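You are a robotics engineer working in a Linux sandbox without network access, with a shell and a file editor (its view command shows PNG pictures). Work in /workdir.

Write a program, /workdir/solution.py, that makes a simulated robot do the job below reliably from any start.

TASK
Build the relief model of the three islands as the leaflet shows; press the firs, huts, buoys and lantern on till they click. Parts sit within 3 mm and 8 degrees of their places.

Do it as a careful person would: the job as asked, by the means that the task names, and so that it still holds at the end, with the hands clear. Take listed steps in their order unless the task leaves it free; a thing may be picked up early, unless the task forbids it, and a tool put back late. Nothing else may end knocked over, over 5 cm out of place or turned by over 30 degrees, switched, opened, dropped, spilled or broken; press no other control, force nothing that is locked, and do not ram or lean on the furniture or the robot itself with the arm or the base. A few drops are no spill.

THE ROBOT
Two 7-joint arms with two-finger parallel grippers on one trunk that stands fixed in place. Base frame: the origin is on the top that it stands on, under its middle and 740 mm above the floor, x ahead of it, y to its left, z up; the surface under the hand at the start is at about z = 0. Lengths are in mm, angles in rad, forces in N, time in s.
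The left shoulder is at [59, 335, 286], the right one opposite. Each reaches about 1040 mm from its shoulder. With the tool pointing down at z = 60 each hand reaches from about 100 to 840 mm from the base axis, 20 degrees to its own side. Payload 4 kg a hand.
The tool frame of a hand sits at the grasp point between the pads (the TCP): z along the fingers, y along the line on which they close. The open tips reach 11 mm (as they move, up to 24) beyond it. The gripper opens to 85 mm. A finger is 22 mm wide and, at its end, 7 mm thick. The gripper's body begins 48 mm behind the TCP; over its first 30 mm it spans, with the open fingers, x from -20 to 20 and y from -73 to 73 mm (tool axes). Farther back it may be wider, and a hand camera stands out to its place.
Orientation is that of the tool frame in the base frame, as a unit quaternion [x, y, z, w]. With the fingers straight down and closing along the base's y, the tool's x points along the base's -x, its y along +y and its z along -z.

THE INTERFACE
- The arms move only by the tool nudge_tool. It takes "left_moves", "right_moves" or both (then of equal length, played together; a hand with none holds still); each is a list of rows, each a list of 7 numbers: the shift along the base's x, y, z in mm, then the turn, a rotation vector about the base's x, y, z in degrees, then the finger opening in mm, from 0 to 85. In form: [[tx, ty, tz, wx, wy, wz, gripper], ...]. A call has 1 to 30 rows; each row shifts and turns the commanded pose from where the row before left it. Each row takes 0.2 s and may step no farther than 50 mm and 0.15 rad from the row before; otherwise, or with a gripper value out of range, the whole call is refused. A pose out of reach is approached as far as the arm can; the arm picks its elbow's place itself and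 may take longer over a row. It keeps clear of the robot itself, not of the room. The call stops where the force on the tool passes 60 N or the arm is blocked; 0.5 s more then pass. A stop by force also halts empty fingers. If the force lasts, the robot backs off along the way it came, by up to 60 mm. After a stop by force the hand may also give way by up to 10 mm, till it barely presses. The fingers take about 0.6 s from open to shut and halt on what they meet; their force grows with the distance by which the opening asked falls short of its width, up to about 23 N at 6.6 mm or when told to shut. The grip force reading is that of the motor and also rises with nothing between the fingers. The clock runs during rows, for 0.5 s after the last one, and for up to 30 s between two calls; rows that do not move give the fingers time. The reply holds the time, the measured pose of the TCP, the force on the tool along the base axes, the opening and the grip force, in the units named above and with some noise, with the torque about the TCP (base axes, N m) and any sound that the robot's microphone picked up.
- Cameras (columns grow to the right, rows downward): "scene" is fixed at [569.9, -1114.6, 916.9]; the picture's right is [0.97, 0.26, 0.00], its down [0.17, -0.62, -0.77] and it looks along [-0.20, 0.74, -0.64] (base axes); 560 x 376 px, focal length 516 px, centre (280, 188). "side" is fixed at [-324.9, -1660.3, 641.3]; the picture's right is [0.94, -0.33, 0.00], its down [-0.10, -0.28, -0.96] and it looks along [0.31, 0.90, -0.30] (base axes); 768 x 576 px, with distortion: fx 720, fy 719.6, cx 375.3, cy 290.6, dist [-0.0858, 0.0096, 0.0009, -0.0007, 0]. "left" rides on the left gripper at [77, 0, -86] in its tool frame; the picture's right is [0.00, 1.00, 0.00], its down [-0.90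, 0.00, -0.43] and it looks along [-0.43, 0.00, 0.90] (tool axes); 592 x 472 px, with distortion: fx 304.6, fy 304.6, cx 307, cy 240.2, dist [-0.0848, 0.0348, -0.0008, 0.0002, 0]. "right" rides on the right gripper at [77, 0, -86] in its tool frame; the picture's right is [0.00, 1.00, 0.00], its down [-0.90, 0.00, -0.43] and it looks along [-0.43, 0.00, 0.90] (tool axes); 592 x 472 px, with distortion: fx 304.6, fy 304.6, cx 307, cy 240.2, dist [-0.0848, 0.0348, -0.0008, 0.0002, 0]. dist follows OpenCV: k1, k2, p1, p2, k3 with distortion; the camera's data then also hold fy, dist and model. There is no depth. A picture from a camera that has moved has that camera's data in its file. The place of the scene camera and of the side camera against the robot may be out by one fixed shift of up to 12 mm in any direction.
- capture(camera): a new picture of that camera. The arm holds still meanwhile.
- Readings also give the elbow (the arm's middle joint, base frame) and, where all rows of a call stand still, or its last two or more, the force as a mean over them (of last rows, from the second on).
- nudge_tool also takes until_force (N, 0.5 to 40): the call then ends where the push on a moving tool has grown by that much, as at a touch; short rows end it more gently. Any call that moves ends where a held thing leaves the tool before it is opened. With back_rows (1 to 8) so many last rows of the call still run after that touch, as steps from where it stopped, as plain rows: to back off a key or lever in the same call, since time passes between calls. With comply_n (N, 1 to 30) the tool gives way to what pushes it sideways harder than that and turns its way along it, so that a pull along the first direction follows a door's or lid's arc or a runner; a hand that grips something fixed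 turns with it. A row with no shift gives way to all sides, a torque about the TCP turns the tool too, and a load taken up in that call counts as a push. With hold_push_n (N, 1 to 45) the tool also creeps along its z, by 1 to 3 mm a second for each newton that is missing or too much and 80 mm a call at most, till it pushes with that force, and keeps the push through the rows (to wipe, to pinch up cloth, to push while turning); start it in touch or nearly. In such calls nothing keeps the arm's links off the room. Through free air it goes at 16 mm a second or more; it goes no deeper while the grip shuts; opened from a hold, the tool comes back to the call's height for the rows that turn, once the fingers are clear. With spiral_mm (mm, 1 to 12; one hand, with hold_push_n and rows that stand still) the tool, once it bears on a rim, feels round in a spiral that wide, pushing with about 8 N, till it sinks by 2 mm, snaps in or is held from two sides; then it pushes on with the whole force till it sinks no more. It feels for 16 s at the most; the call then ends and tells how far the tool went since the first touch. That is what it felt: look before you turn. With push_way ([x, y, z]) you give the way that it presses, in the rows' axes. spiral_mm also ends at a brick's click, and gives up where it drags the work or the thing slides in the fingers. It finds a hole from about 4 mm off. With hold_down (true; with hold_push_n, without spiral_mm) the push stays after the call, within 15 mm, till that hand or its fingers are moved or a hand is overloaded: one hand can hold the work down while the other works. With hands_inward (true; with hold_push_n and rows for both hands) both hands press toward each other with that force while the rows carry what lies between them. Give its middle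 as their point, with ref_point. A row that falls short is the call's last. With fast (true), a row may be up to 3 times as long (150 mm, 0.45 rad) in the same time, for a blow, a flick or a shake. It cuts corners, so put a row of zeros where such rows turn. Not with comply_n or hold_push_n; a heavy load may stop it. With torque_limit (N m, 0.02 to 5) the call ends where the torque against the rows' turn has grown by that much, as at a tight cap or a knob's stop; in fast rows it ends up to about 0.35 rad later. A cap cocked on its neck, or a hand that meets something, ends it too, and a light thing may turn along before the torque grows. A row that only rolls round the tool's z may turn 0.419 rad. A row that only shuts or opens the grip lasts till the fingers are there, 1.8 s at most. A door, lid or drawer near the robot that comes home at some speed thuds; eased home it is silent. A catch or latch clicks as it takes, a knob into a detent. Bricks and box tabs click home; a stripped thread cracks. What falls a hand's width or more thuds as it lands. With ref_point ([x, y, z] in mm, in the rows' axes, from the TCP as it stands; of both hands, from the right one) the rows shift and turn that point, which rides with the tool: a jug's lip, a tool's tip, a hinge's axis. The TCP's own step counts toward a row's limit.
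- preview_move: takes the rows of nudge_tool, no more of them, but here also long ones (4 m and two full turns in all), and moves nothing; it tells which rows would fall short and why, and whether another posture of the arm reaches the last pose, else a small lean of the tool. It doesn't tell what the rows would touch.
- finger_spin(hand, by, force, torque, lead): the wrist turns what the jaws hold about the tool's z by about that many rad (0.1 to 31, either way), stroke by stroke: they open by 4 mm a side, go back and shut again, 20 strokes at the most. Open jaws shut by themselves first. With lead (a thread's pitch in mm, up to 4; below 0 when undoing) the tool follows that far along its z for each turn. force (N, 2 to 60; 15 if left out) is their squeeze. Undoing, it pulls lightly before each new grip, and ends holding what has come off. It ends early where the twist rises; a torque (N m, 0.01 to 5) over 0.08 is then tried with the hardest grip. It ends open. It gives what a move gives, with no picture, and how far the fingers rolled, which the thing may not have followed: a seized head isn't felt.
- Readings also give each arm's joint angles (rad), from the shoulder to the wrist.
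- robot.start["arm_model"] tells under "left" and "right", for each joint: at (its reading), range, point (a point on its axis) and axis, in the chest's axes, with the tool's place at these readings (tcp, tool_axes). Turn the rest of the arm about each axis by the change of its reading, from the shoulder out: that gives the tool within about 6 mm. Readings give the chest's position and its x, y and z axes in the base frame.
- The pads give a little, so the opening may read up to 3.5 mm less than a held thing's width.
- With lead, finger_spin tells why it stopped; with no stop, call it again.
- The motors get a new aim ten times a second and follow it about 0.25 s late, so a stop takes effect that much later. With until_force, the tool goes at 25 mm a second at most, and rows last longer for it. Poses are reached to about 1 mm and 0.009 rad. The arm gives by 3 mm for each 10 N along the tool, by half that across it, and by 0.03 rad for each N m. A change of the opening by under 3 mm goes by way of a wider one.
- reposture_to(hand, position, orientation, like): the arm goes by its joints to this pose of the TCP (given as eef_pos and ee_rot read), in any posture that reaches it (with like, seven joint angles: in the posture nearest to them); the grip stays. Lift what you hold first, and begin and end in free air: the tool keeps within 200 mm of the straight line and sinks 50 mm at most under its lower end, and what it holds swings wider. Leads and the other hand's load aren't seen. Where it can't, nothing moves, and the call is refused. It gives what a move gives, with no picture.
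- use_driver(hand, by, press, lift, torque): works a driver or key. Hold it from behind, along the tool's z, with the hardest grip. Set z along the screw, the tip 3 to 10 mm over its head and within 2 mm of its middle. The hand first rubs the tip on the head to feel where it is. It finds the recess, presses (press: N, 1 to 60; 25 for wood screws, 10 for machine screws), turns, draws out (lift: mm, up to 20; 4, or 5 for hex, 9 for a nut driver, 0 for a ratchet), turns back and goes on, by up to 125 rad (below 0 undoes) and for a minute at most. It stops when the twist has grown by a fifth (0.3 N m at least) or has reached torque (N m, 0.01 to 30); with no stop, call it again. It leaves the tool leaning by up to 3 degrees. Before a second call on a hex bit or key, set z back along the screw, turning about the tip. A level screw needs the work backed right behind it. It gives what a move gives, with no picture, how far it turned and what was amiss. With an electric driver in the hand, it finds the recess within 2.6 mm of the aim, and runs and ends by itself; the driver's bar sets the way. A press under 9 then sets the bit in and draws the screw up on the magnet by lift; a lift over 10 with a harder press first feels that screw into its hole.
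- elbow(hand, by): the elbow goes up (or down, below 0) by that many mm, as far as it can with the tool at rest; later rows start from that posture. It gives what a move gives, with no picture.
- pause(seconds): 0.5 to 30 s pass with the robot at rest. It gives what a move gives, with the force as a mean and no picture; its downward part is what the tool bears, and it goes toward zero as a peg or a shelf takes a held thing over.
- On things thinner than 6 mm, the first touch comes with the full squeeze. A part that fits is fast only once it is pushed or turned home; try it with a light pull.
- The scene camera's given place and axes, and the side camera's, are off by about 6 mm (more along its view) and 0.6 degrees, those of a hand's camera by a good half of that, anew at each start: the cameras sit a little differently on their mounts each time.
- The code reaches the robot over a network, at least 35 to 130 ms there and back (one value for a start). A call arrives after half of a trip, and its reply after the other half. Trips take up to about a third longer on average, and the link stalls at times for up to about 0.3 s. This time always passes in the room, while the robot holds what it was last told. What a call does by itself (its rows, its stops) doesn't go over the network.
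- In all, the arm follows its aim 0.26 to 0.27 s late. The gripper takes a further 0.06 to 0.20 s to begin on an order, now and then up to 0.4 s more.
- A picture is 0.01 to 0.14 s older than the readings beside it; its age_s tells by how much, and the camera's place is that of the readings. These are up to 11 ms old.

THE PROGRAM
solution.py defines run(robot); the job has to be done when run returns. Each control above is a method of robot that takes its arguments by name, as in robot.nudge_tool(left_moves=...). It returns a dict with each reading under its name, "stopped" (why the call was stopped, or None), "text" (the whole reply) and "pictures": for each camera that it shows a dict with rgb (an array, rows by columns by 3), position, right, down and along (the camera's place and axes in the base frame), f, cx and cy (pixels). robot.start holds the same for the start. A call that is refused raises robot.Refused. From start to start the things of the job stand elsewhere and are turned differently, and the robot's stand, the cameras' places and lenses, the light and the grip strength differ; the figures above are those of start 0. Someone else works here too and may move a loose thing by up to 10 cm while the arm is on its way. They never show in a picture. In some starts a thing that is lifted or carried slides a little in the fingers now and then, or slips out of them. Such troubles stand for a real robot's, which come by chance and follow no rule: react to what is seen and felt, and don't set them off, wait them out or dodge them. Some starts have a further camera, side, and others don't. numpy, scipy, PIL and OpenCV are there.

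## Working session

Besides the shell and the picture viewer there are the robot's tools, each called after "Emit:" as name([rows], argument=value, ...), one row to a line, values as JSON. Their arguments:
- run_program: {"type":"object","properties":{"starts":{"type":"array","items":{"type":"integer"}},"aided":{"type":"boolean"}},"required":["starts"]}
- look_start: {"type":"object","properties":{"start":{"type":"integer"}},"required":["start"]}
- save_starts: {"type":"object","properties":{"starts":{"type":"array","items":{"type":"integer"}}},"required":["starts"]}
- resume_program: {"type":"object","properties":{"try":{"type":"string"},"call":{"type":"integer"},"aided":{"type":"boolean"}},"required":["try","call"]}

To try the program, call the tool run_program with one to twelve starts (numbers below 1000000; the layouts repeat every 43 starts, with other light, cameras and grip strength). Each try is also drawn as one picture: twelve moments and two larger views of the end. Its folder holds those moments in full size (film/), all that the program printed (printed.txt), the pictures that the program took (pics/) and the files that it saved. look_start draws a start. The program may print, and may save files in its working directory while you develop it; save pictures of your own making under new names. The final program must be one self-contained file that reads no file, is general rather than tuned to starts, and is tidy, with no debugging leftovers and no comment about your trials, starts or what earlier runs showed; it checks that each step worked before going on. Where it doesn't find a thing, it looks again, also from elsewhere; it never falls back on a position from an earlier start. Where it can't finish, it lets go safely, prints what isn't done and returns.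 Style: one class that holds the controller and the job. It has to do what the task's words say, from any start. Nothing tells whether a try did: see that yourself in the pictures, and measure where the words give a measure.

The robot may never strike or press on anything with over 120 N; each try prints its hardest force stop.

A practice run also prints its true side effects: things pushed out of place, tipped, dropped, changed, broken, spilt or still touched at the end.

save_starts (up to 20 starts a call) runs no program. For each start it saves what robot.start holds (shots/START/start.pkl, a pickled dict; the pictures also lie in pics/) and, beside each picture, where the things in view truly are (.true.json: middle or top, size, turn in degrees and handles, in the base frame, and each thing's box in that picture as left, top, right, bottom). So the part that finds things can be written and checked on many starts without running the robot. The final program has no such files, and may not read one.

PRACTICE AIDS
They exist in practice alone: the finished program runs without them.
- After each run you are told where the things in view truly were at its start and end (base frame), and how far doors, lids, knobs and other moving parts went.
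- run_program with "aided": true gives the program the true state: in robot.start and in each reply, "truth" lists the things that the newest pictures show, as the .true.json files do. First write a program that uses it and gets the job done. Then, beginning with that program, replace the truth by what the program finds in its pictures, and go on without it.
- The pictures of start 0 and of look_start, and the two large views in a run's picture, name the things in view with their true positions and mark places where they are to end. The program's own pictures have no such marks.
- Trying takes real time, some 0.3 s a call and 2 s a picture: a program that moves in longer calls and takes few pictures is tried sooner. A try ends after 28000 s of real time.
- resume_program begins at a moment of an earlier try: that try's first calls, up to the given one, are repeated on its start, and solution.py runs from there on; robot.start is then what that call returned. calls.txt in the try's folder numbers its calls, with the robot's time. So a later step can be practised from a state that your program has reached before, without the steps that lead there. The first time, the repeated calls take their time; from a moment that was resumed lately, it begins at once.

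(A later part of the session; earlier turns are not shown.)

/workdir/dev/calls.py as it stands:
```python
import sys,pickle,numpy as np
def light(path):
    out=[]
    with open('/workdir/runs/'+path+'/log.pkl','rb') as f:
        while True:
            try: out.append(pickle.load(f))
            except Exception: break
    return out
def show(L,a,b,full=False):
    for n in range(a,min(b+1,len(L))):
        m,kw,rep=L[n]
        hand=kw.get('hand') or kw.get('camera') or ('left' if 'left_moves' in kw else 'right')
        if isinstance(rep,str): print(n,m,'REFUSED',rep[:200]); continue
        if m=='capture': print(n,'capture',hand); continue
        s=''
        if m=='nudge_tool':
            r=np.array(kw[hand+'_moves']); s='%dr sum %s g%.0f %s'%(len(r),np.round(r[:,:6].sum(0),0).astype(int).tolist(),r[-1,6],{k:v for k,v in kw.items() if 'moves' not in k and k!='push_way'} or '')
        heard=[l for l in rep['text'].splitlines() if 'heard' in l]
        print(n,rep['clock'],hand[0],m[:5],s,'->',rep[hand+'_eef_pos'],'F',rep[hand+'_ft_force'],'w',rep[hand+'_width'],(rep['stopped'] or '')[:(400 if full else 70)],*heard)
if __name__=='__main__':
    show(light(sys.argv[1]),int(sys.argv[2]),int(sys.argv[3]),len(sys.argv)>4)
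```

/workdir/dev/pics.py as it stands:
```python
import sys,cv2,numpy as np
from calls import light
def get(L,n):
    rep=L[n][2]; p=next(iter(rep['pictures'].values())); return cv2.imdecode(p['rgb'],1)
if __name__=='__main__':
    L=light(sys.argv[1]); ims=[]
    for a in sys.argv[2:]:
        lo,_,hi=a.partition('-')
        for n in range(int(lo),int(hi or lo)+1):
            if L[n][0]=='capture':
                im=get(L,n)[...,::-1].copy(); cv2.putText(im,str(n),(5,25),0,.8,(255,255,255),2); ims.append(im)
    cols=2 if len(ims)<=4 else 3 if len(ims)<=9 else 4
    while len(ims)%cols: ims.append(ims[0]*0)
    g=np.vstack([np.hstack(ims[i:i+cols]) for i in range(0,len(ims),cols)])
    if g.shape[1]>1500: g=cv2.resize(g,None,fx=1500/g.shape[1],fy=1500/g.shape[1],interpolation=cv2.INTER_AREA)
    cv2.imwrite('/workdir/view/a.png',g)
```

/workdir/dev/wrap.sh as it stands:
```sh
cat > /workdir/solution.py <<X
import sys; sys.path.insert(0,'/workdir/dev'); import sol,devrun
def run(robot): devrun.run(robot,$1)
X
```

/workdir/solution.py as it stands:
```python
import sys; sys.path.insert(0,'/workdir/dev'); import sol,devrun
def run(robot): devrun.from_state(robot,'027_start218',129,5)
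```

```bash
cd /workdir; head -30 runs/028_start218/trace.txt | cut -c1-130
```

```text
    STEP long sand 421.90 0
    STEP oval sand 421.90 0
    examine [ 229.5 -659.4   18. ] 0.40 1.00 [ 236.6 -656.8   26.2] 101.76
    confirm 0.29 0.94 [ 0.1 -1.9 -0. ] 1.00
Setback: the oval sand is not where it was seen. 458.1 11
    examine [ 231.1 -662.1   18. ] 0.70 1.00 [ 236.6 -661.8   24.8] 89.24
    confirm 0.96 1.00 [ 0.6  0.5 -0. ] 1.00
    plan right relay 8.23 [  2.7 -39.7   5.7] 0.00 89.24 [ 237.2 -661.2   24.8] 1.00
    pick [-0.2  0.7 -0.2] 0.27
    put down 3.33 [ 359.5 -653.5   13.1] 30.00 59.36
    confirm 0.89 1.00 [-0.3  0.1 -0. ] 0.77
    plan right seat 0.74 [-0.7  0.8 22.8] 0.00 0.00 [ 359.1 -654.6    5.5] 0.95
    pick [-0.8 -0.1  1.3] -0.31
    grip 0.85 [-0.2  0.3 -0. ] 0.86 [-0.3  0.3  0.2] 0.36 0.00
    board 0.89 0.22 [-0.8  0.2] -0.33
    feel [-2.4  1.3  0.9] [-3.  -1.6 -5. ] (np.False_, np.False_, True) [ 0.3  0.  -1. ]
    low 0.11 [-0.4  0.6] [-0.6  0.   0.2] 
    board 0.89 0.36 [-0.2  0.2] 0.01
    seen 0.88 1.00 [-0.1  0.8 -1. ]
    STEP round sand 564.40 56
    confirm 0.76 1.00 [-0.1 -0.5 -0. ] 0.80
    plan right seat 6.86 [12.4 -0.7 24.6] 37.00 37.00 [155.  149.4   5.5] 0.95
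    pick [-0.9 -0.8  0. ] -1.10
    grip 0.77 [-1.3  0.3  0.8] 0.77 [-1.6  0.3  1.2] 0.16 0.00
    board 0.88 0.39 [ 0.4 -0.1] 0.15
    feel [-1.6 -1.6 -0.3] [ 3.5  0.5 -1.2] (np.False_, np.False_, False) [-0.2  0.5 -1.3]
    low 30.21 [-1.3 -0.1] [0.5 0.4 0.3] 
    feel [ 0.4  0.8 -0.1] [-0.4 -1.2  0.2] (np.True_, np.True_, True) [ 0.1  0.1 -3.1]
    low 0.21 [-0.6 -0.2] [-0.1  0.6  0.9] 
    board 0.89 0.25 [-0.  -0.1] -0.04
```

```bash
cd /workdir; bash dev/wrap.sh "inject={'all':.2,'seed':23}"
```

```text
(no output)
```

Emit:
run_program(starts=[223,224,225,226,227,228,229,230,231,232,233,234])

```text
start 223: the program ran to its end; ended at 1978 s after 775 calls; force stops 0; side effects: none; picture: runs/029_start223/film.png
truly, at the start (base frame, mm): blue sea board middle [336.0, -222.0, 52.0], turned -89.0 degrees; long sand layer middle [270.0, -477.0, 6.0], turned -89.0 degrees; long meadow layer middle [483.0, -229.0, 6.0], turned -91.0 degrees; long forest layer middle [322.0, -21.0, 6.0], turned -169.0 degrees; long hilltop layer middle [328.0, 86.0, 6.0], turned 3.0 degrees; round sand layer middle [219.0, 61.0, 6.0], turned -13.0 degrees; round meadow layer middle [143.0, -579.0, 6.0], turned 165.0 degrees; round rock layer middle [384.0, -638.0, 6.0], turned 87.0 degrees; oval sand layer middle [484.0, -60.0, 6.0], turned -91.0 degrees; oval meadow layer middle [380.0, -456.0, 6.0], turned -73.0 degrees; lighthouse tower middle [27.0, -435.0, 22.0], turned 99.0 degrees; orange model boat middle [324.0, 196.0, 10.0], turned -33.0 degrees; purple model boat middle [148.0, 188.0, 10.0], turned -109.0 degrees; model fir middle [181.0, -402.0, 19.0], turned 152.0 degrees; model fir middle [441.0, 36.0, 19.0], turned 124.0 degrees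; model fir middle [321.0, -599.0, 19.0], turned -136.0 degrees
truly, at the end (base frame, mm): blue sea board middle [336.0, -222.0, 52.0], turned -89.0 degrees; long sand layer middle [383.0, -184.0, 24.0], turned -79.0 degrees; long meadow layer middle [383.0, -185.0, 35.0], turned -79.0 degrees; long forest layer middle [379.0, -168.0, 46.0], turned -79.0 degrees; long hilltop layer middle [379.0, -167.0, 57.0], turned -79.0 degrees; round sand layer middle [326.0, -311.0, 24.0], turned -27.0 degrees; round meadow layer middle [327.0, -311.0, 35.0], turned -26.0 degrees; round rock layer middle [328.0, -312.0, 46.0], turned -26.0 degrees; oval sand layer middle [285.0, -156.0, 24.0], turned -97.0 degrees; oval meadow layer middle [285.0, -157.0, 35.0], turned -97.0 degrees; lighthouse tower middle [336.0, -315.0, 73.0], turned -8.0 degrees; orange model boat middle [272.0, -253.0, 28.0], turned -77.0 degrees; purple model boat middle [409.0, -319.0, 28.0], turned 83.0 degrees; model fir middle [392.0, -230.0, 59.0], turned -49.0 degrees; model fir middle [383.0, -185.0, 82.0], turned 157.0 degrees; model fir middle [376.0, -149.0, 82.0], turned 46.0 degrees
10 setbacks; The model is built. real 1902 cpu 661

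start 224: the program ran to its end; ended at 1745 s after 757 calls; force stops 0; side effects: none; picture: runs/029_start224/film.png
truly, at the start (base frame, mm): blue sea board middle [332.0, -20.0, 52.0], turned -90.0 degrees; long sand layer middle [197.0, -261.0, 6.0], turned 179.0 degrees; long meadow layer middle [477.0, -16.0, 6.0], turned -90.0 degrees; long forest layer middle [390.0, 186.0, 6.0], turned 175.0 degrees; long hilltop layer middle [221.0, 294.0, 6.0], turned 60.0 degrees; round sand layer middle [127.0, -81.0, 6.0], turned -65.0 degrees; round meadow layer middle [359.0, -245.0, 6.0], turned -178.0 degrees; round rock layer middle [420.0, -427.0, 6.0], turned -133.0 degrees; oval sand layer middle [481.0, 137.0, 6.0], turned -89.0 degrees; oval meadow layer middle [487.0, -212.0, 6.0], turned -85.0 degrees; lighthouse tower middle [406.0, -323.0, 22.0], turned -27.0 degrees; orange model boat middle [254.0, 193.0, 10.0], turned 108.0 degrees; purple model boat middle [525.0, 325.0, 10.0], turned -14.0 degrees; model fir middle [419.0, -192.0, 19.0], turned 72.0 degrees; model fir middle [342.0, 262.0, 19.0], turned 126.0 degrees; model fir middle [428.0, -261.0, 19.0], turned -174.0 degrees
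truly, at the end (base frame, mm): blue sea board middle [332.0, -19.0, 52.0], turned -90.0 degrees; long sand layer middle [379.0, 19.0, 24.0], turned -80.0 degrees; long meadow layer middle [379.0, 17.0, 35.0], turned -80.0 degrees; long forest layer middle [376.0, 35.0, 46.0], turned -80.0 degrees; long hilltop layer middle [376.0, 35.0, 57.0], turned -80.0 degrees; round sand layer middle [321.0, -107.0, 24.0], turned -28.0 degrees; round meadow layer middle [321.0, -108.0, 35.0], turned -28.0 degrees; round rock layer middle [322.0, -108.0, 46.0], turned -27.0 degrees; oval sand layer middle [282.0, 48.0, 24.0], turned -98.0 degrees; oval meadow layer middle [282.0, 48.0, 35.0], turned -98.0 degrees; lighthouse tower middle [330.0, -113.0, 73.0], turned 55.0 degrees; orange model boat middle [266.0, -49.0, 28.0], turned -78.0 degrees; purple model boat middle [403.0, -117.0, 28.0], turned 81.0 degrees; model fir middle [387.0, -28.0, 59.0], turned -106.0 degrees; model fir middle [372.0, 53.0, 82.0], turned 107.0 degrees; model fir middle [379.0, 18.0, 82.0], turned 169.0 degrees
10 setbacks; The model is built. real 1355 cpu 193

start 225: the program ran to its end; ended at 3693 s after 1426 calls; force stops 0; side effects: none; picture: runs/029_start225/film.png
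truly, at the start (base frame, mm): blue sea board middle [332.0, -320.0, 52.0], turned -90.0 degrees; long sand layer middle [205.0, -707.0, 6.0], turned -25.0 degrees; long meadow layer middle [480.0, -318.0, 6.0], turned -90.0 degrees; long forest layer middle [329.0, -119.0, 6.0], turned 150.0 degrees; long hilltop layer middle [296.0, -23.0, 6.0], turned 178.0 degrees; round sand layer middle [83.0, -190.0, 6.0], turned 14.0 degrees; round meadow layer middle [528.0, -592.0, 6.0], turned -23.0 degrees; round rock layer middle [314.0, -563.0, 6.0], turned 149.0 degrees; oval sand layer middle [473.0, -165.0, 6.0], turned -89.0 degrees; oval meadow layer middle [484.0, -473.0, 6.0], turned -96.0 degrees; lighthouse tower middle [142.0, -602.0, 22.0], turned -17.0 degrees; orange model boat middle [121.0, -6.0, 10.0], turned -10.0 degrees; purple model boat middle [585.0, -13.0, 10.0], turned 171.0 degrees; model fir middle [120.0, -451.0, 19.0], turned -108.0 degrees; model fir middle [80.0, 62.0, 19.0], turned -36.0 degrees; model fir middle [441.0, -614.0, 19.0], turned 147.0 degrees
truly, at the end (base frame, mm): blue sea board middle [333.0, -320.0, 52.0], turned -90.0 degrees; long sand layer middle [380.0, -281.0, 24.0], turned -80.0 degrees; long meadow layer middle [380.0, -283.0, 35.0], turned -80.0 degrees; long forest layer middle [377.0, -266.0, 46.0], turned -80.0 degrees; long hilltop layer middle [376.0, -264.0, 57.0], turned -80.0 degrees; round sand layer middle [321.0, -408.0, 24.0], turned -27.0 degrees; round meadow layer middle [321.0, -408.0, 35.0], turned -27.0 degrees; round rock layer middle [322.0, -408.0, 46.0], turned -27.0 degrees; oval sand layer middle [282.0, -252.0, 24.0], turned -98.0 degrees; oval meadow layer middle [283.0, -253.0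, 35.0], turned -98.0 degrees; lighthouse tower middle [330.0, -413.0, 73.0], turned 75.0 degrees; orange model boat middle [268.0, -349.0, 28.0], turned -78.0 degrees; purple model boat middle [403.0, -417.0, 28.0], turned 82.0 degrees; model fir middle [388.0, -328.0, 59.0], turned -72.0 degrees; model fir middle [373.0, -247.0, 82.0], turned 154.0 degrees; model fir middle [380.0, -283.0, 82.0], turned -115.0 degrees
7 setbacks; The model is built. real 2103 cpu 297

start 226: the program ran to its end; ended at 932 s after 442 calls; force stops 0; side effects: none; picture: runs/029_start226/film.png
truly, at the start (base frame, mm): blue sea board middle [246.0, 63.0, 52.0], turned -132.0 degrees; long sand layer middle [206.0, -227.0, 6.0], turned 111.0 degrees; long meadow layer middle [459.0, 37.0, 6.0], turned -89.0 degrees; long forest layer middle [348.0, 272.0, 6.0], turned 179.0 degrees; long hilltop layer middle [405.0, 480.0, 6.0], turned -145.0 degrees; round sand layer middle [250.0, 486.0, 6.0], turned 113.0 degrees; round meadow layer middle [394.0, -155.0, 6.0], turned 0.0 degrees; round rock layer middle [442.0, -382.0, 6.0], turned -96.0 degrees; oval sand layer middle [483.0, 245.0, 6.0], turned -75.0 degrees; oval meadow layer middle [530.0, -257.0, 6.0], turned 159.0 degrees; lighthouse tower middle [487.0, -94.0, 22.0], turned -57.0 degrees; orange model boat middle [287.0, 372.0, 10.0], turned -118.0 degrees; purple model boat middle [170.0, 297.0, 10.0], turned 156.0 degrees; model fir middle [396.0, -218.0, 19.0], turned 97.0 degrees; model fir middle [517.0, 427.0, 19.0], turned -104.0 degrees; model fir middle [317.0, -173.0, 19.0], turned 54.0 degrees
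truly, at the end (base frame, mm): blue sea board middle [246.0, 63.0, 52.0], turned -132.0 degrees; long sand layer middle [307.0, 61.0, 24.0], turned -121.0 degrees; long meadow layer middle [306.0, 60.0, 35.0], turned -122.0 degrees; long forest layer middle [315.0, 75.0, 46.0], turned -122.0 degrees; long hilltop layer middle [316.0, 75.0, 57.0], turned -121.0 degrees; round sand layer middle [179.0, 6.0, 24.0], turned -70.0 degrees; round meadow layer middle [180.0, 5.0, 35.0], turned -70.0 degrees; round rock layer middle [180.0, 4.0, 46.0], turned -69.0 degrees; oval sand layer middle [254.0, 147.0, 24.0], turned -140.0 degrees; oval meadow layer middle [254.0, 146.0, 35.0], turned -140.0 degrees; lighthouse tower middle [183.0, -4.0, 73.0], turned -78.0 degrees; orange model boat middle [178.0, 86.0, 28.0], turned -120.0 degrees; purple model boat middle [233.0, -57.0, 28.0], turned 40.0 degrees; model fir middle [306.0, 60.0, 82.0], turned 149.0 degrees; model fir middle [325.0, 90.0, 82.0], turned -42.0 degrees; model fir middle [282.0, 21.0, 59.0], turned 95.0 degrees
2 setbacks; The model is built. real 706 cpu 34

start 227: the program ran to its end; ended at 6761 s after 2193 calls; force stops 0; side effects: none; picture: runs/029_start227/film.png
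truly, at the start (base frame, mm): blue sea board middle [333.0, -725.0, 52.0], turned -92.0 degrees; long sand layer middle [349.0, -980.0, 6.0], turned 179.0 degrees; long meadow layer middle [491.0, -715.0, 6.0], turned -85.0 degrees; long forest layer middle [153.0, -446.0, 6.0], turned -20.0 degrees; long hilltop layer middle [379.0, -292.0, 6.0], turned -41.0 degrees; round sand layer middle [83.0, -653.0, 6.0], turned 57.0 degrees; round meadow layer middle [209.0, -1117.0, 6.0], turned 130.0 degrees; round rock layer middle [543.0, -1013.0, 6.0], turned -43.0 degrees; oval sand layer middle [487.0, -555.0, 6.0], turned -89.0 degrees; oval meadow layer middle [379.0, -1160.0, 6.0], turned -76.0 degrees; lighthouse tower middle [45.0, -963.0, 22.0], turned 168.0 degrees; orange model boat middle [186.0, -326.0, 10.0], turned -121.0 degrees; purple model boat middle [352.0, -386.0, 10.0], turned -134.0 degrees; model fir middle [151.0, -829.0, 19.0], turned -59.0 degrees; model fir middle [374.0, -467.0, 19.0], turned 164.0 degrees; model fir middle [474.0, -1005.0, 19.0], turned 171.0 degrees
truly, at the end (base frame, mm): blue sea board middle [333.0, -726.0, 52.0], turned -92.0 degrees; long sand layer middle [381.0, -689.0, 24.0], turned -81.0 degrees; long meadow layer middle [381.0, -690.0, 35.0], turned -81.0 degrees; long forest layer middle [379.0, -673.0, 46.0], turned -82.0 degrees; long hilltop layer middle [379.0, -673.0, 57.0], turned -82.0 degrees; round sand layer middle [319.0, -814.0, 24.0], turned -30.0 degrees; round meadow layer middle [320.0, -814.0, 35.0], turned -29.0 degrees; round rock layer middle [320.0, -815.0, 46.0], turned -29.0 degrees; oval sand layer middle [555.0, -365.0, 6.0], turned -1.0 degrees; oval meadow layer middle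 [379.0, -1160.0, 6.0], turned -76.0 degrees; lighthouse tower middle [328.0, -819.0, 73.0], turned 24.0 degrees; orange model boat middle [267.0, -753.0, 28.0], turned -80.0 degrees; purple model boat middle [400.0, -826.0, 28.0], turned 81.0 degrees; model fir middle [388.0, -736.0, 59.0], turned -42.0 degrees; model fir middle [381.0, -690.0, 82.0], turned 78.0 degrees; model fir middle [376.0, -655.0, 82.0], turned 154.0 degrees
10 setbacks; Not done: oval sand, oval meadow, hut, hut. real 3620 cpu 702

start 228: the program ran to its end; ended at 1217 s after 558 calls; force stops 0; side effects: none; picture: runs/029_start228/film.png
truly, at the start (base frame, mm): blue sea board middle [305.0, -110.0, 52.0], turned -87.0 degrees; long sand layer middle [185.0, -476.0, 6.0], turned -142.0 degrees; long meadow layer middle [457.0, -121.0, 6.0], turned -81.0 degrees; long forest layer middle [540.0, 196.0, 6.0], turned -114.0 degrees; long hilltop layer middle [254.0, 105.0, 6.0], turned 149.0 degrees; round sand layer middle [115.0, 141.0, 6.0], turned -17.0 degrees; round meadow layer middle [307.0, -322.0, 6.0], turned 172.0 degrees; round rock layer middle [505.0, -386.0, 6.0], turned -75.0 degrees; oval sand layer middle [461.0, 39.0, 6.0], turned -82.0 degrees; oval meadow layer middle [476.0, -277.0, 6.0], turned -109.0 degrees; lighthouse tower middle [337.0, -465.0, 22.0], turned -64.0 degrees; orange model boat middle [379.0, 327.0, 10.0], turned 39.0 degrees; purple model boat middle [162.0, -16.0, 10.0], turned 80.0 degrees; model fir middle [442.0, -487.0, 19.0], turned -73.0 degrees; model fir middle [265.0, 206.0, 19.0], turned 5.0 degrees; model fir middle [438.0, -378.0, 19.0], turned -94.0 degrees
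truly, at the end (base frame, mm): blue sea board middle [305.0, -110.0, 52.0], turned -87.0 degrees; long sand layer middle [350.0, -69.0, 24.0], turned -77.0 degrees; long meadow layer middle [350.0, -70.0, 35.0], turned -77.0 degrees; long forest layer middle [347.0, -54.0, 46.0], turned -77.0 degrees; long hilltop layer middle [346.0, -52.0, 57.0], turned -77.0 degrees; round sand layer middle [298.0, -198.0, 24.0], turned -25.0 degrees; round meadow layer middle [299.0, -198.0, 35.0], turned -25.0 degrees; round rock layer middle [299.0, -199.0, 46.0], turned -24.0 degrees; oval sand layer middle [252.0, -45.0, 24.0], turned -95.0 degrees; oval meadow layer middle [252.0, -45.0, 35.0], turned -95.0 degrees; lighthouse tower middle [308.0, -202.0, 73.0], turned 17.0 degrees; orange model boat middle [241.0, -142.0, 28.0], turned -75.0 degrees; purple model boat middle [381.0, -203.0, 28.0], turned 85.0 degrees; model fir middle [342.0, -35.0, 82.0], turned -60.0 degrees; model fir middle [350.0, -70.0, 82.0], turned 58.0 degrees; model fir middle [361.0, -115.0, 59.0], turned -15.0 degrees
5 setbacks; The model is built. real 895 cpu 73

start 229: the program ran to its end; ended at 1541 s after 683 calls; force stops 0; side effects: none; picture: runs/029_start229/film.png
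truly, at the start (base frame, mm): blue sea board middle [326.0, -106.0, 52.0], turned -91.0 degrees; long sand layer middle [175.0, -321.0, 6.0], turned 89.0 degrees; long meadow layer middle [477.0, -183.0, 6.0], turned 89.0 degrees; long forest layer middle [417.0, 152.0, 6.0], turned -96.0 degrees; long hilltop layer middle [115.0, 116.0, 6.0], turned -148.0 degrees; round sand layer middle [242.0, 114.0, 6.0], turned -92.0 degrees; round meadow layer middle [289.0, -317.0, 6.0], turned -90.0 degrees; round rock layer middle [384.0, -363.0, 6.0], turned 167.0 degrees; oval sand layer middle [477.0, 26.0, 6.0], turned -90.0 degrees; oval meadow layer middle [525.0, -467.0, 6.0], turned 168.0 degrees; lighthouse tower middle [304.0, -419.0, 22.0], turned 34.0 degrees; orange model boat middle [343.0, 80.0, 10.0], turned 14.0 degrees; purple model boat middle [323.0, 199.0, 10.0], turned -145.0 degrees; model fir middle [132.0, -154.0, 19.0], turned -122.0 degrees; model fir middle [366.0, 138.0, 19.0], turned -168.0 degrees; model fir middle [504.0, -396.0, 19.0], turned -26.0 degrees
truly, at the end (base frame, mm): blue sea board middle [326.0, -105.0, 52.0], turned -91.0 degrees; long sand layer middle [373.0, -68.0, 24.0], turned -81.0 degrees; long meadow layer middle [374.0, -69.0, 35.0], turned -81.0 degrees; long forest layer middle [371.0, -51.0, 46.0], turned -81.0 degrees; long hilltop layer middle [371.0, -51.0, 57.0], turned -81.0 degrees; round sand layer middle [313.0, -193.0, 24.0], turned -29.0 degrees; round meadow layer middle [314.0, -194.0, 35.0], turned -28.0 degrees; round rock layer middle [315.0, -194.0, 46.0], turned -28.0 degrees; oval sand layer middle [277.0, -37.0, 24.0], turned -99.0 degrees; oval meadow layer middle [277.0, -38.0,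 35.0], turned -99.0 degrees; lighthouse tower middle [323.0, -199.0, 73.0], turned -112.0 degrees; orange model boat middle [260.0, -134.0, 28.0], turned -79.0 degrees; purple model boat middle [396.0, -204.0, 28.0], turned 81.0 degrees; model fir middle [381.0, -114.0, 59.0], turned -49.0 degrees; model fir middle [373.0, -69.0, 82.0], turned -43.0 degrees; model fir middle [368.0, -33.0, 82.0], turned -145.0 degrees
8 setbacks; The model is built. real 1123 cpu 120

start 230: the program ran to its end; ended at 1593 s after 649 calls; force stops 0; side effects: none; picture: runs/029_start230/film.png
truly, at the start (base frame, mm): blue sea board middle [248.0, -449.0, 52.0], turned -90.0 degrees; long sand layer middle [221.0, -804.0, 6.0], turned -89.0 degrees; long meadow layer middle [407.0, -456.0, 6.0], turned -87.0 degrees; long forest layer middle [326.0, -186.0, 6.0], turned -177.0 degrees; long hilltop layer middle [204.0, -202.0, 6.0], turned 108.0 degrees; round sand layer middle [77.0, -551.0, 6.0], turned 108.0 degrees; round meadow layer middle [355.0, -655.0, 6.0], turned -101.0 degrees; round rock layer middle [204.0, -660.0, 6.0], turned -35.0 degrees; oval sand layer middle [401.0, -303.0, 6.0], turned -78.0 degrees; oval meadow layer middle [430.0, -618.0, 6.0], turned -89.0 degrees; lighthouse tower middle [281.0, -676.0, 22.0], turned -59.0 degrees; orange model boat middle [119.0, -232.0, 10.0], turned 29.0 degrees; purple model boat middle [454.0, -179.0, 10.0], turned -127.0 degrees; model fir middle [548.0, -711.0, 19.0], turned -34.0 degrees; model fir middle [89.0, -430.0, 19.0], turned 83.0 degrees; model fir middle [418.0, -806.0, 19.0], turned 137.0 degrees
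truly, at the end (base frame, mm): blue sea board middle [248.0, -449.0, 52.0], turned -90.0 degrees; long sand layer middle [295.0, -411.0, 24.0], turned -80.0 degrees; long meadow layer middle [296.0, -413.0, 35.0], turned -81.0 degrees; long forest layer middle [293.0, -396.0, 46.0], turned -81.0 degrees; long hilltop layer middle [293.0, -395.0, 57.0], turned -80.0 degrees; round sand layer middle [236.0, -537.0, 24.0], turned -28.0 degrees; round meadow layer middle [237.0, -538.0, 35.0], turned -28.0 degrees; round rock layer middle [238.0, -538.0, 46.0], turned -28.0 degrees; oval sand layer middle [198.0, -381.0, 24.0], turned -98.0 degrees; oval meadow layer middle [199.0, -382.0, 35.0], turned -99.0 degrees; lighthouse tower middle [246.0, -542.0, 73.0], turned 100.0 degrees; orange model boat middle [182.0, -478.0, 28.0], turned -78.0 degrees; purple model boat middle [318.0, -547.0, 28.0], turned 82.0 degrees; model fir middle [296.0, -412.0, 82.0], turned -41.0 degrees; model fir middle [303.0, -458.0, 59.0], turned -81.0 degrees; model fir middle [289.0, -377.0, 82.0], turned -66.0 degrees
6 setbacks; The model is built. real 1240 cpu 202

start 231: the program ran to its end; ended at 1235 s after 570 calls; force stops 0; side effects: none; picture: runs/029_start231/film.png
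truly, at the start (base frame, mm): blue sea board middle [335.0, 11.0, 52.0], turned -90.0 degrees; long sand layer middle [179.0, -253.0, 6.0], turned -109.0 degrees; long meadow layer middle [488.0, 40.0, 6.0], turned -83.0 degrees; long forest layer middle [340.0, 200.0, 6.0], turned 178.0 degrees; long hilltop layer middle [404.0, 323.0, 6.0], turned -79.0 degrees; round sand layer middle [265.0, 335.0, 6.0], turned -38.0 degrees; round meadow layer middle [160.0, -10.0, 6.0], turned 19.0 degrees; round rock layer middle [390.0, -236.0, 6.0], turned -151.0 degrees; oval sand layer middle [476.0, 200.0, 6.0], turned -92.0 degrees; oval meadow layer middle [323.0, -332.0, 6.0], turned 125.0 degrees; lighthouse tower middle [412.0, -332.0, 22.0], turned 7.0 degrees; orange model boat middle [124.0, 121.0, 10.0], turned -177.0 degrees; purple model boat middle [198.0, 149.0, 10.0], turned -19.0 degrees; model fir middle [179.0, -105.0, 19.0], turned -74.0 degrees; model fir middle [543.0, 263.0, 19.0], turned 153.0 degrees; model fir middle [497.0, -165.0, 19.0], turned -94.0 degrees
truly, at the end (base frame, mm): blue sea board middle [335.0, 11.0, 52.0], turned -90.0 degrees; long sand layer middle [382.0, 50.0, 24.0], turned -80.0 degrees; long meadow layer middle [382.0, 48.0, 35.0], turned -80.0 degrees; long forest layer middle [379.0, 66.0, 46.0], turned -80.0 degrees; long hilltop layer middle [379.0, 67.0, 57.0], turned -79.0 degrees; round sand layer middle [324.0, -77.0, 24.0], turned -28.0 degrees; round meadow layer middle [325.0, -77.0, 35.0], turned -28.0 degrees; round rock layer middle [326.0, -78.0, 46.0], turned -27.0 degrees; oval sand layer middle [285.0, 79.0, 24.0], turned -98.0 degrees; oval meadow layer middle [285.0, 79.0, 35.0], turned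 -98.0 degrees; lighthouse tower middle [333.0, -81.0, 73.0], turned 25.0 degrees; orange model boat middle [270.0, -18.0, 28.0], turned -78.0 degrees; purple model boat middle [406.0, -86.0, 28.0], turned 82.0 degrees; model fir middle [390.0, 3.0, 59.0], turned -33.0 degrees; model fir middle [376.0, 84.0, 82.0], turned -38.0 degrees; model fir middle [382.0, 49.0, 82.0], turned -79.0 degrees
7 setbacks; The model is built. real 912 cpu 66

start 232: the program ran to its end; ended at 1140 s after 514 calls; force stops 0; side effects: none; picture: runs/029_start232/film.png
truly, at the start (base frame, mm): blue sea board middle [332.0, -220.0, 52.0], turned -90.0 degrees; long sand layer middle [187.0, -494.0, 6.0], turned -9.0 degrees; long meadow layer middle [482.0, -224.0, 6.0], turned -88.0 degrees; long forest layer middle [360.0, -10.0, 6.0], turned 76.0 degrees; long hilltop layer middle [234.0, 89.0, 6.0], turned -46.0 degrees; round sand layer middle [131.0, -5.0, 6.0], turned -171.0 degrees; round meadow layer middle [329.0, -439.0, 6.0], turned -92.0 degrees; round rock layer middle [456.0, -489.0, 6.0], turned -168.0 degrees; oval sand layer middle [473.0, -40.0, 6.0], turned -87.0 degrees; oval meadow layer middle [471.0, -376.0, 6.0], turned -102.0 degrees; lighthouse tower middle [261.0, -416.0, 22.0], turned 65.0 degrees; orange model boat middle [352.0, 137.0, 10.0], turned 175.0 degrees; purple model boat middle [87.0, 99.0, 10.0], turned -150.0 degrees; model fir middle [176.0, -610.0, 19.0], turned 30.0 degrees; model fir middle [191.0, 211.0, 19.0], turned 94.0 degrees; model fir middle [407.0, -595.0, 19.0], turned 174.0 degrees
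truly, at the end (base frame, mm): blue sea board middle [332.0, -220.0, 52.0], turned -90.0 degrees; long sand layer middle [378.0, -182.0, 24.0], turned -80.0 degrees; long meadow layer middle [379.0, -183.0, 35.0], turned -80.0 degrees; long forest layer middle [376.0, -166.0, 46.0], turned -80.0 degrees; long hilltop layer middle [375.0, -165.0, 57.0], turned -80.0 degrees; round sand layer middle [320.0, -308.0, 24.0], turned -28.0 degrees; round meadow layer middle [321.0, -309.0, 35.0], turned -28.0 degrees; round rock layer middle [321.0, -309.0, 46.0], turned -27.0 degrees; oval sand layer middle [282.0, -152.0, 24.0], turned -98.0 degrees; oval meadow layer middle [282.0, -153.0, 35.0], turned -98.0 degrees; lighthouse tower middle [329.0, -314.0, 73.0], turned -154.0 degrees; orange model boat middle [266.0, -250.0, 28.0], turned -78.0 degrees; purple model boat middle [402.0, -318.0, 28.0], turned 82.0 degrees; model fir middle [379.0, -183.0, 82.0], turned -160.0 degrees; model fir middle [372.0, -148.0, 82.0], turned 129.0 degrees; model fir middle [387.0, -228.0, 59.0], turned -107.0 degrees
1 setbacks; The model is built. real 803 cpu 47

start 233: the program ran to its end; ended at 1498 s after 692 calls; force stops 0; side effects: none; picture: runs/029_start233/film.png
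truly, at the start (base frame, mm): blue sea board middle [332.0, -620.0, 52.0], turned -90.0 degrees; long sand layer middle [108.0, -847.0, 6.0], turned -45.0 degrees; long meadow layer middle [476.0, -628.0, 6.0], turned -84.0 degrees; long forest layer middle [502.0, -299.0, 6.0], turned 64.0 degrees; long hilltop layer middle [390.0, -409.0, 6.0], turned 29.0 degrees; round sand layer middle [115.0, -441.0, 6.0], turned 165.0 degrees; round meadow layer middle [159.0, -597.0, 6.0], turned 33.0 degrees; round rock layer middle [440.0, -1001.0, 6.0], turned -47.0 degrees; oval sand layer middle [478.0, -455.0, 6.0], turned -93.0 degrees; oval meadow layer middle [402.0, -830.0, 6.0], turned -119.0 degrees; lighthouse tower middle [149.0, -699.0, 22.0], turned -16.0 degrees; orange model boat middle [188.0, -301.0, 10.0], turned -27.0 degrees; purple model boat middle [255.0, -369.0, 10.0], turned 117.0 degrees; model fir middle [260.0, -896.0, 19.0], turned 98.0 degrees; model fir middle [353.0, -272.0, 19.0], turned 15.0 degrees; model fir middle [374.0, -947.0, 19.0], turned 132.0 degrees
truly, at the end (base frame, mm): blue sea board middle [332.0, -620.0, 52.0], turned -90.0 degrees; long sand layer middle [378.0, -582.0, 24.0], turned -80.0 degrees; long meadow layer middle [379.0, -583.0, 35.0], turned -80.0 degrees; long forest layer middle [376.0, -566.0, 46.0], turned -80.0 degrees; long hilltop layer middle [376.0, -565.0, 57.0], turned -80.0 degrees; round sand layer middle [320.0, -708.0, 24.0], turned -28.0 degrees; round meadow layer middle [320.0, -708.0, 35.0], turned -27.0 degrees; round rock layer middle [321.0, -709.0, 46.0], turned -28.0 degrees; oval sand layer middle [281.0, -552.0, 24.0], turned -98.0 degrees; oval meadow layer middle [282.0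, -553.0, 35.0], turned -98.0 degrees; lighthouse tower middle [329.0, -713.0, 73.0], turned 144.0 degrees; orange model boat middle [266.0, -649.0, 28.0], turned -78.0 degrees; purple model boat middle [402.0, -718.0, 28.0], turned 82.0 degrees; model fir middle [387.0, -628.0, 59.0], turned 140.0 degrees; model fir middle [372.0, -548.0, 82.0], turned 162.0 degrees; model fir middle [379.0, -583.0, 82.0], turned 167.0 degrees
7 setbacks; The model is built. real 1189 cpu 87

start 234: the program ran to its end; ended at 1357 s after 603 calls; force stops 0; side effects: none; picture: runs/029_start234/film.png
truly, at the start (base frame, mm): blue sea board middle [258.0, -513.0, 52.0], turned -165.0 degrees; long sand layer middle [139.0, -845.0, 6.0], turned -173.0 degrees; long meadow layer middle [466.0, -570.0, 6.0], turned -98.0 degrees; long forest layer middle [322.0, -260.0, 6.0], turned -64.0 degrees; long hilltop layer middle [191.0, -277.0, 6.0], turned -165.0 degrees; round sand layer middle [66.0, -157.0, 6.0], turned -43.0 degrees; round meadow layer middle [228.0, -985.0, 6.0], turned 151.0 degrees; round rock layer middle [465.0, -755.0, 6.0], turned -54.0 degrees; oval sand layer middle [472.0, -370.0, 6.0], turned -101.0 degrees; oval meadow layer middle [478.0, -893.0, 6.0], turned 137.0 degrees; lighthouse tower middle [114.0, -747.0, 22.0], turned -42.0 degrees; orange model boat middle [629.0, -234.0, 10.0], turned 5.0 degrees; purple model boat middle [458.0, -125.0, 10.0], turned -71.0 degrees; model fir middle [207.0, -696.0, 19.0], turned 108.0 degrees; model fir middle [214.0, -348.0, 19.0], turned 177.0 degrees; model fir middle [377.0, -815.0, 19.0], turned -115.0 degrees
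truly, at the end (base frame, mm): blue sea board middle [260.0, -509.0, 52.0], turned -165.0 degrees; long sand layer middle [309.0, -544.0, 24.0], turned -155.0 degrees; long meadow layer middle [308.0, -544.0, 35.0], turned -155.0 degrees; long forest layer middle [324.0, -537.0, 46.0], turned -155.0 degrees; long hilltop layer middle [325.0, -537.0, 57.0], turned -155.0 degrees; round sand layer middle [172.0, -521.0, 24.0], turned -103.0 degrees; round meadow layer middle [172.0, -522.0, 35.0], turned -102.0 degrees; round rock layer middle [172.0, -522.0, 46.0], turned -102.0 degrees; oval sand layer middle [313.0, -442.0, 24.0], turned -173.0 degrees; oval meadow layer middle [312.0, -443.0, 35.0], turned -173.0 degrees; lighthouse tower middle [170.0, -531.0, 73.0], turned 0.0 degrees; orange model boat middle [215.0, -454.0, 28.0], turned -153.0 degrees; purple model boat middle [184.0, -603.0, 28.0], turned 7.0 degrees; model fir middle [267.0, -564.0, 59.0], turned 150.0 degrees; model fir middle [308.0, -545.0, 82.0], turned -31.0 degrees; model fir middle [341.0, -529.0, 82.0], turned -152.0 degrees
7 setbacks; The model is built. real 1178 cpu 212
```

```bash
cd /workdir; grep -H Setback runs/029_*/trace.txt | grep -v 'left the fingers' | cut -c10-150 | sed 's/trace.txt:Setback//'; awk '/STEP oval sand/,/STEP round sand/' runs/029_start227/trace.txt | grep -v '^    board' | cut -c1-130 | head -40; grep -c examine runs/029_*/trace.txt | tr '\n' ' '; grep examine runs/029_start227/trace.txt | grep '\[ *5[2-8].* -3[3-9].*18\. \]'
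```

```text
start223/: the fingers did not close on the round sand. 239.8 104
start223/: the fingers did not close on the oval meadow. 901.4 314
start223/: the fingers did not close on the oval meadow. 985.0 334
start224/: the left arm has no clear way. 622.2 231
start224/: the fingers did not close on the long hilltop. 937.9 372
start224/: the long hilltop did not go on its pegs. 1040.5 433
start225/: the round sand did not go on its pegs. 199.6 109
start225/: the fingers did not close on the round meadow. 334.0 177
start225/: the hut was not found. 2266.6 906
start225/: the hut was not found. 3273.0 1240
start226/: the fingers did not close on the oval sand. 145.6 64
start227/: the board is not where it was. 90.8 41
start227/: no hand can take the oval sand. 205.5 83
start227/: the oval sand was not found. 1862.1 559
start227/: the oval sand is not where it was seen. 3980.6 1195
start227/: the oval sand was not found. 5563.9 1680
start230/: the left camera could not be calibrated. 686.4 297
start233/: the fingers met something beside the long sand. 66.6 30
start233/: the tower cannot be put on with this grip. 616.6 292
start234/: the left camera could not be calibrated. 126.1 57
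start234/: the fingers did not close on the round sand. 148.3 66
start234/: the fingers did not close on the purple boat. 980.0 454
    STEP oval sand 127.90 58
    examine [ 701.6 -470.7   18. ] 0.08 0.99 [ 755.1 -500.8   53.1] 96.96
    examine [ 507.2 -380.7   18. ] 0.05 0.96 [ 447.2 -439.1   26.8] 31.74
    examine [ 484.3 -597.3   18. ] 0.61 1.00 [ 487.3 -554.7    5.1] 0.12
Setback: no hand can take the oval sand. 205.5 83
    examine [ 557.8 -553.1   18. ] 0.21 1.00 [ 600.8 -523.4   29.9] 32.46
    examine [ 657.4 -496.7   18. ] 0.12 1.00 [ 704.9 -507.9   47. ] 85.51
    examine [ 517.9 -629.5   18. ] 0.19 1.00 [ 574.8 -571.6   16.2] 169.41
    examine [ 688.  -372.7   18. ] 0.21 1.00 [ 742.1 -317.    32.3] 76.72
    examine [ 371.2 -655.3   18. ] 0.29 1.00 [ 388.7 -671.3   29.7] 107.93
    examine [ 634.7 -296.7   18. ] 0.03 0.98 [ 576.7 -356.    13.6] 8.78
    examine [ 383.5 -694.3   18. ] 0.17 1.00 [ 378.6 -702.4   32.1] 64.27
    examine [ 385.5 -741.8   18. ] 0.25 0.89 [ 390.6 -683.4   30.5] 68.14
    examine [ 193.1 -209.5   18. ] 0.04 1.00 [ 135.8 -155.9   55.8] 87.47
    examine [ 481.1 -794.3   18. ] 0.13 1.00 [ 493.8 -847.9   55.6] 29.18
    examine [ 452.4 -914.7   18. ] 0.06 0.90 [ 397.1 -917.2   68.4] 117.54
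    examine [ 324.  -927.9   18. ] 0.03 0.96 [ 266.3 -951.2   37.2] 153.82
    examine [ 503.5 -503.5   18. ] 0.08 0.96 [ 446.  -517.4   13.6] 16.30
    examine [ 400.8 -267.5   18. ] 0.15 0.94 [ 350.5 -320.8   18.8] 167.68
    examine [ 694.  -504.8   18. ] 0.17 1.00 [ 714.6 -506.1   43.4] 118.62
    examine [ 513.2 -351.2   18. ] 0.04 1.00 [ 453.4 -406.8   23.5] 14.05
    examine [ 687.1 -255.5   18. ] 0.17 1.00 [ 732.7 -224.9   38. ] 68.30
    examine [ 488.8 -553.9   18. ] 0.09 0.97 [ 434.7 -509.4   18.2] 171.03
    examine [ 390.1 -544.9   18. ] 0.12 1.00 [ 331.4 -557.5   18.6] 31.45
    examine [ 470.9 -631.7   18. ] 0.22 1.00 [ 485.2 -568.9   16.6] 23.90
    examine [ 266.6 -537.3   18. ] 0.09 0.95 [ 214.1 -581.6   22.9] 17.97
    examine [ 619.4 -516.3   18. ] 0.13 1.00 [ 677.6 -522.    50.9] 120.56
    examine [ 321.6 -449.6   18. ] 0.04 0.93 [ 263.6 -501.4   24.7] 36.59
    examine [ 252.3 -392.5   18. ] 0.05 1.00 [ 260.1 -450.    54.2] 149.69
    examine [ 747.9 -202.9   18. ] 0.12 1.00 [ 747.  -160.    42.8] 127.83
    examine [ 425.5 -307.9   18. ] 0.13 1.00 [ 378.1 -343.4   21.6] 35.20
    examine [ 447.5 -733.5   18. ] 0.17 0.93 [ 504.4 -785.1   98.1] 106.34
    examine [ 725.  -332.9   18. ] 0.16 1.00 [ 764.6 -298.3   17.7] 154.36
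    examine [ 667.3 -438.9   18. ] 0.15 1.00 [ 723.7 -497.8   50.2] 111.00
    examine [ 631.5 -104.4   18. ] 0.10 1.00 [685.6 -99.7  47.1] 63.72
    examine [ 571.2 -201.4   18. ] 0.04 0.95 [ 513.6 -258.7   19.5] 20.97
    examine [ 187.6 -169.1   18. ] 0.11 1.00 [ 243.7 -223.    47.4] 68.63
    examine [ 500.5 -468.2   18. ] 0.07 1.00 [ 445.1 -485.7   11.1] 8.69
    examine [ 381.7 -422.3   18. ] 0.04 0.97 [ 330.7 -464.8   18.2] 159.44
    examine [ 748.3 -391.4   18. ] 0.10 0.98 [ 758.3 -448.8   27.4] 69.99
runs/029_start223/trace.txt:11 runs/029_start224/trace.txt:6 runs/029_start225/trace.txt:76 runs/029_start226/trace.txt:0 runs/029_start227/trace.txt:231 runs/029_start228/trace.txt:3 runs/029_start229/trace.txt:5 runs/029_start230/trace.txt:7 runs/029_start231/trace.txt:4 runs/029_start232/trace.txt:4 runs/029_start233/trace.txt:4 runs/029_start234/trace.txt:5     examine [ 565.6 -377.    18. ] 0.01 1.00 [ 525.4 -378.    18.8] 101.42
```

```bash
cd /workdir; head -22 runs/029_start227/trace.txt | cut -c1-120; cd dev; python3 pics.py 029_start227 1-40
```

```text
    STEP long sand 50.80 24
    confirm 0.67 1.00 [ 1.2  1.  -0. ] 0.55
    plan right seat 1.94 [17.   1.4 22.3] 0.00 0.00 [ 349.1 -979.8    5.5] 0.95
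    pick [ 0.  -0.6  0.7] -0.59
    grip 0.51 [-0.3 -0.3 -0.1] 0.57 [-0.4 -0.3  0.1] 0.44 0.00
    board 0.42 0.41 [-0.3  0.3] -0.00
    put down 2.87 [ 308.5 -980.3    0. ] 0.00 0.11
    board 0.72 0.93 [0.  0.2] 0.02
Setback: the board is not where it was. 90.8 41
    confirm 0.78 1.00 [ 0.5 -0.3  0. ] 0.50
    plan right seat 5.28 [17.   1.4 22.3] 0.00 0.00 [ 300.5 -995.3    5.5] 0.95
    pick [ 0.  -0.  -0.4] -0.59
    grip 0.63 [ 0.1 -0.2 -0.1] 0.65 [ 0.  -0.2 -0.1] 0.28 0.00
    board 0.62 0.35 [-0.1  0.1] -0.04
    feel [ 1.  -0.2 -0.1] [ 3.5  2.1 -2.4] (np.False_, np.False_, True) [-0.3  0.2 -0.8]
    low 0.18 [ 0.1 -0.1] [-0.6  0.1  0.8] 
    board 0.65 0.57 [ 0.1 -0.3] 0.01
    seen 0.60 1.00 [-0.   0.1 -0.2]
    STEP oval sand 127.90 58
    board 0.76 0.68 [-0.1 -0.1] 0.02
    examine [ 701.6 -470.7   18. ] 0.08 0.99 [ 755.1 -500.8   53.1] 96.96
    examine [ 507.2 -380.7   18. ] 0.05 0.96 [ 447.2 -439.1   26.8] 31.74
```

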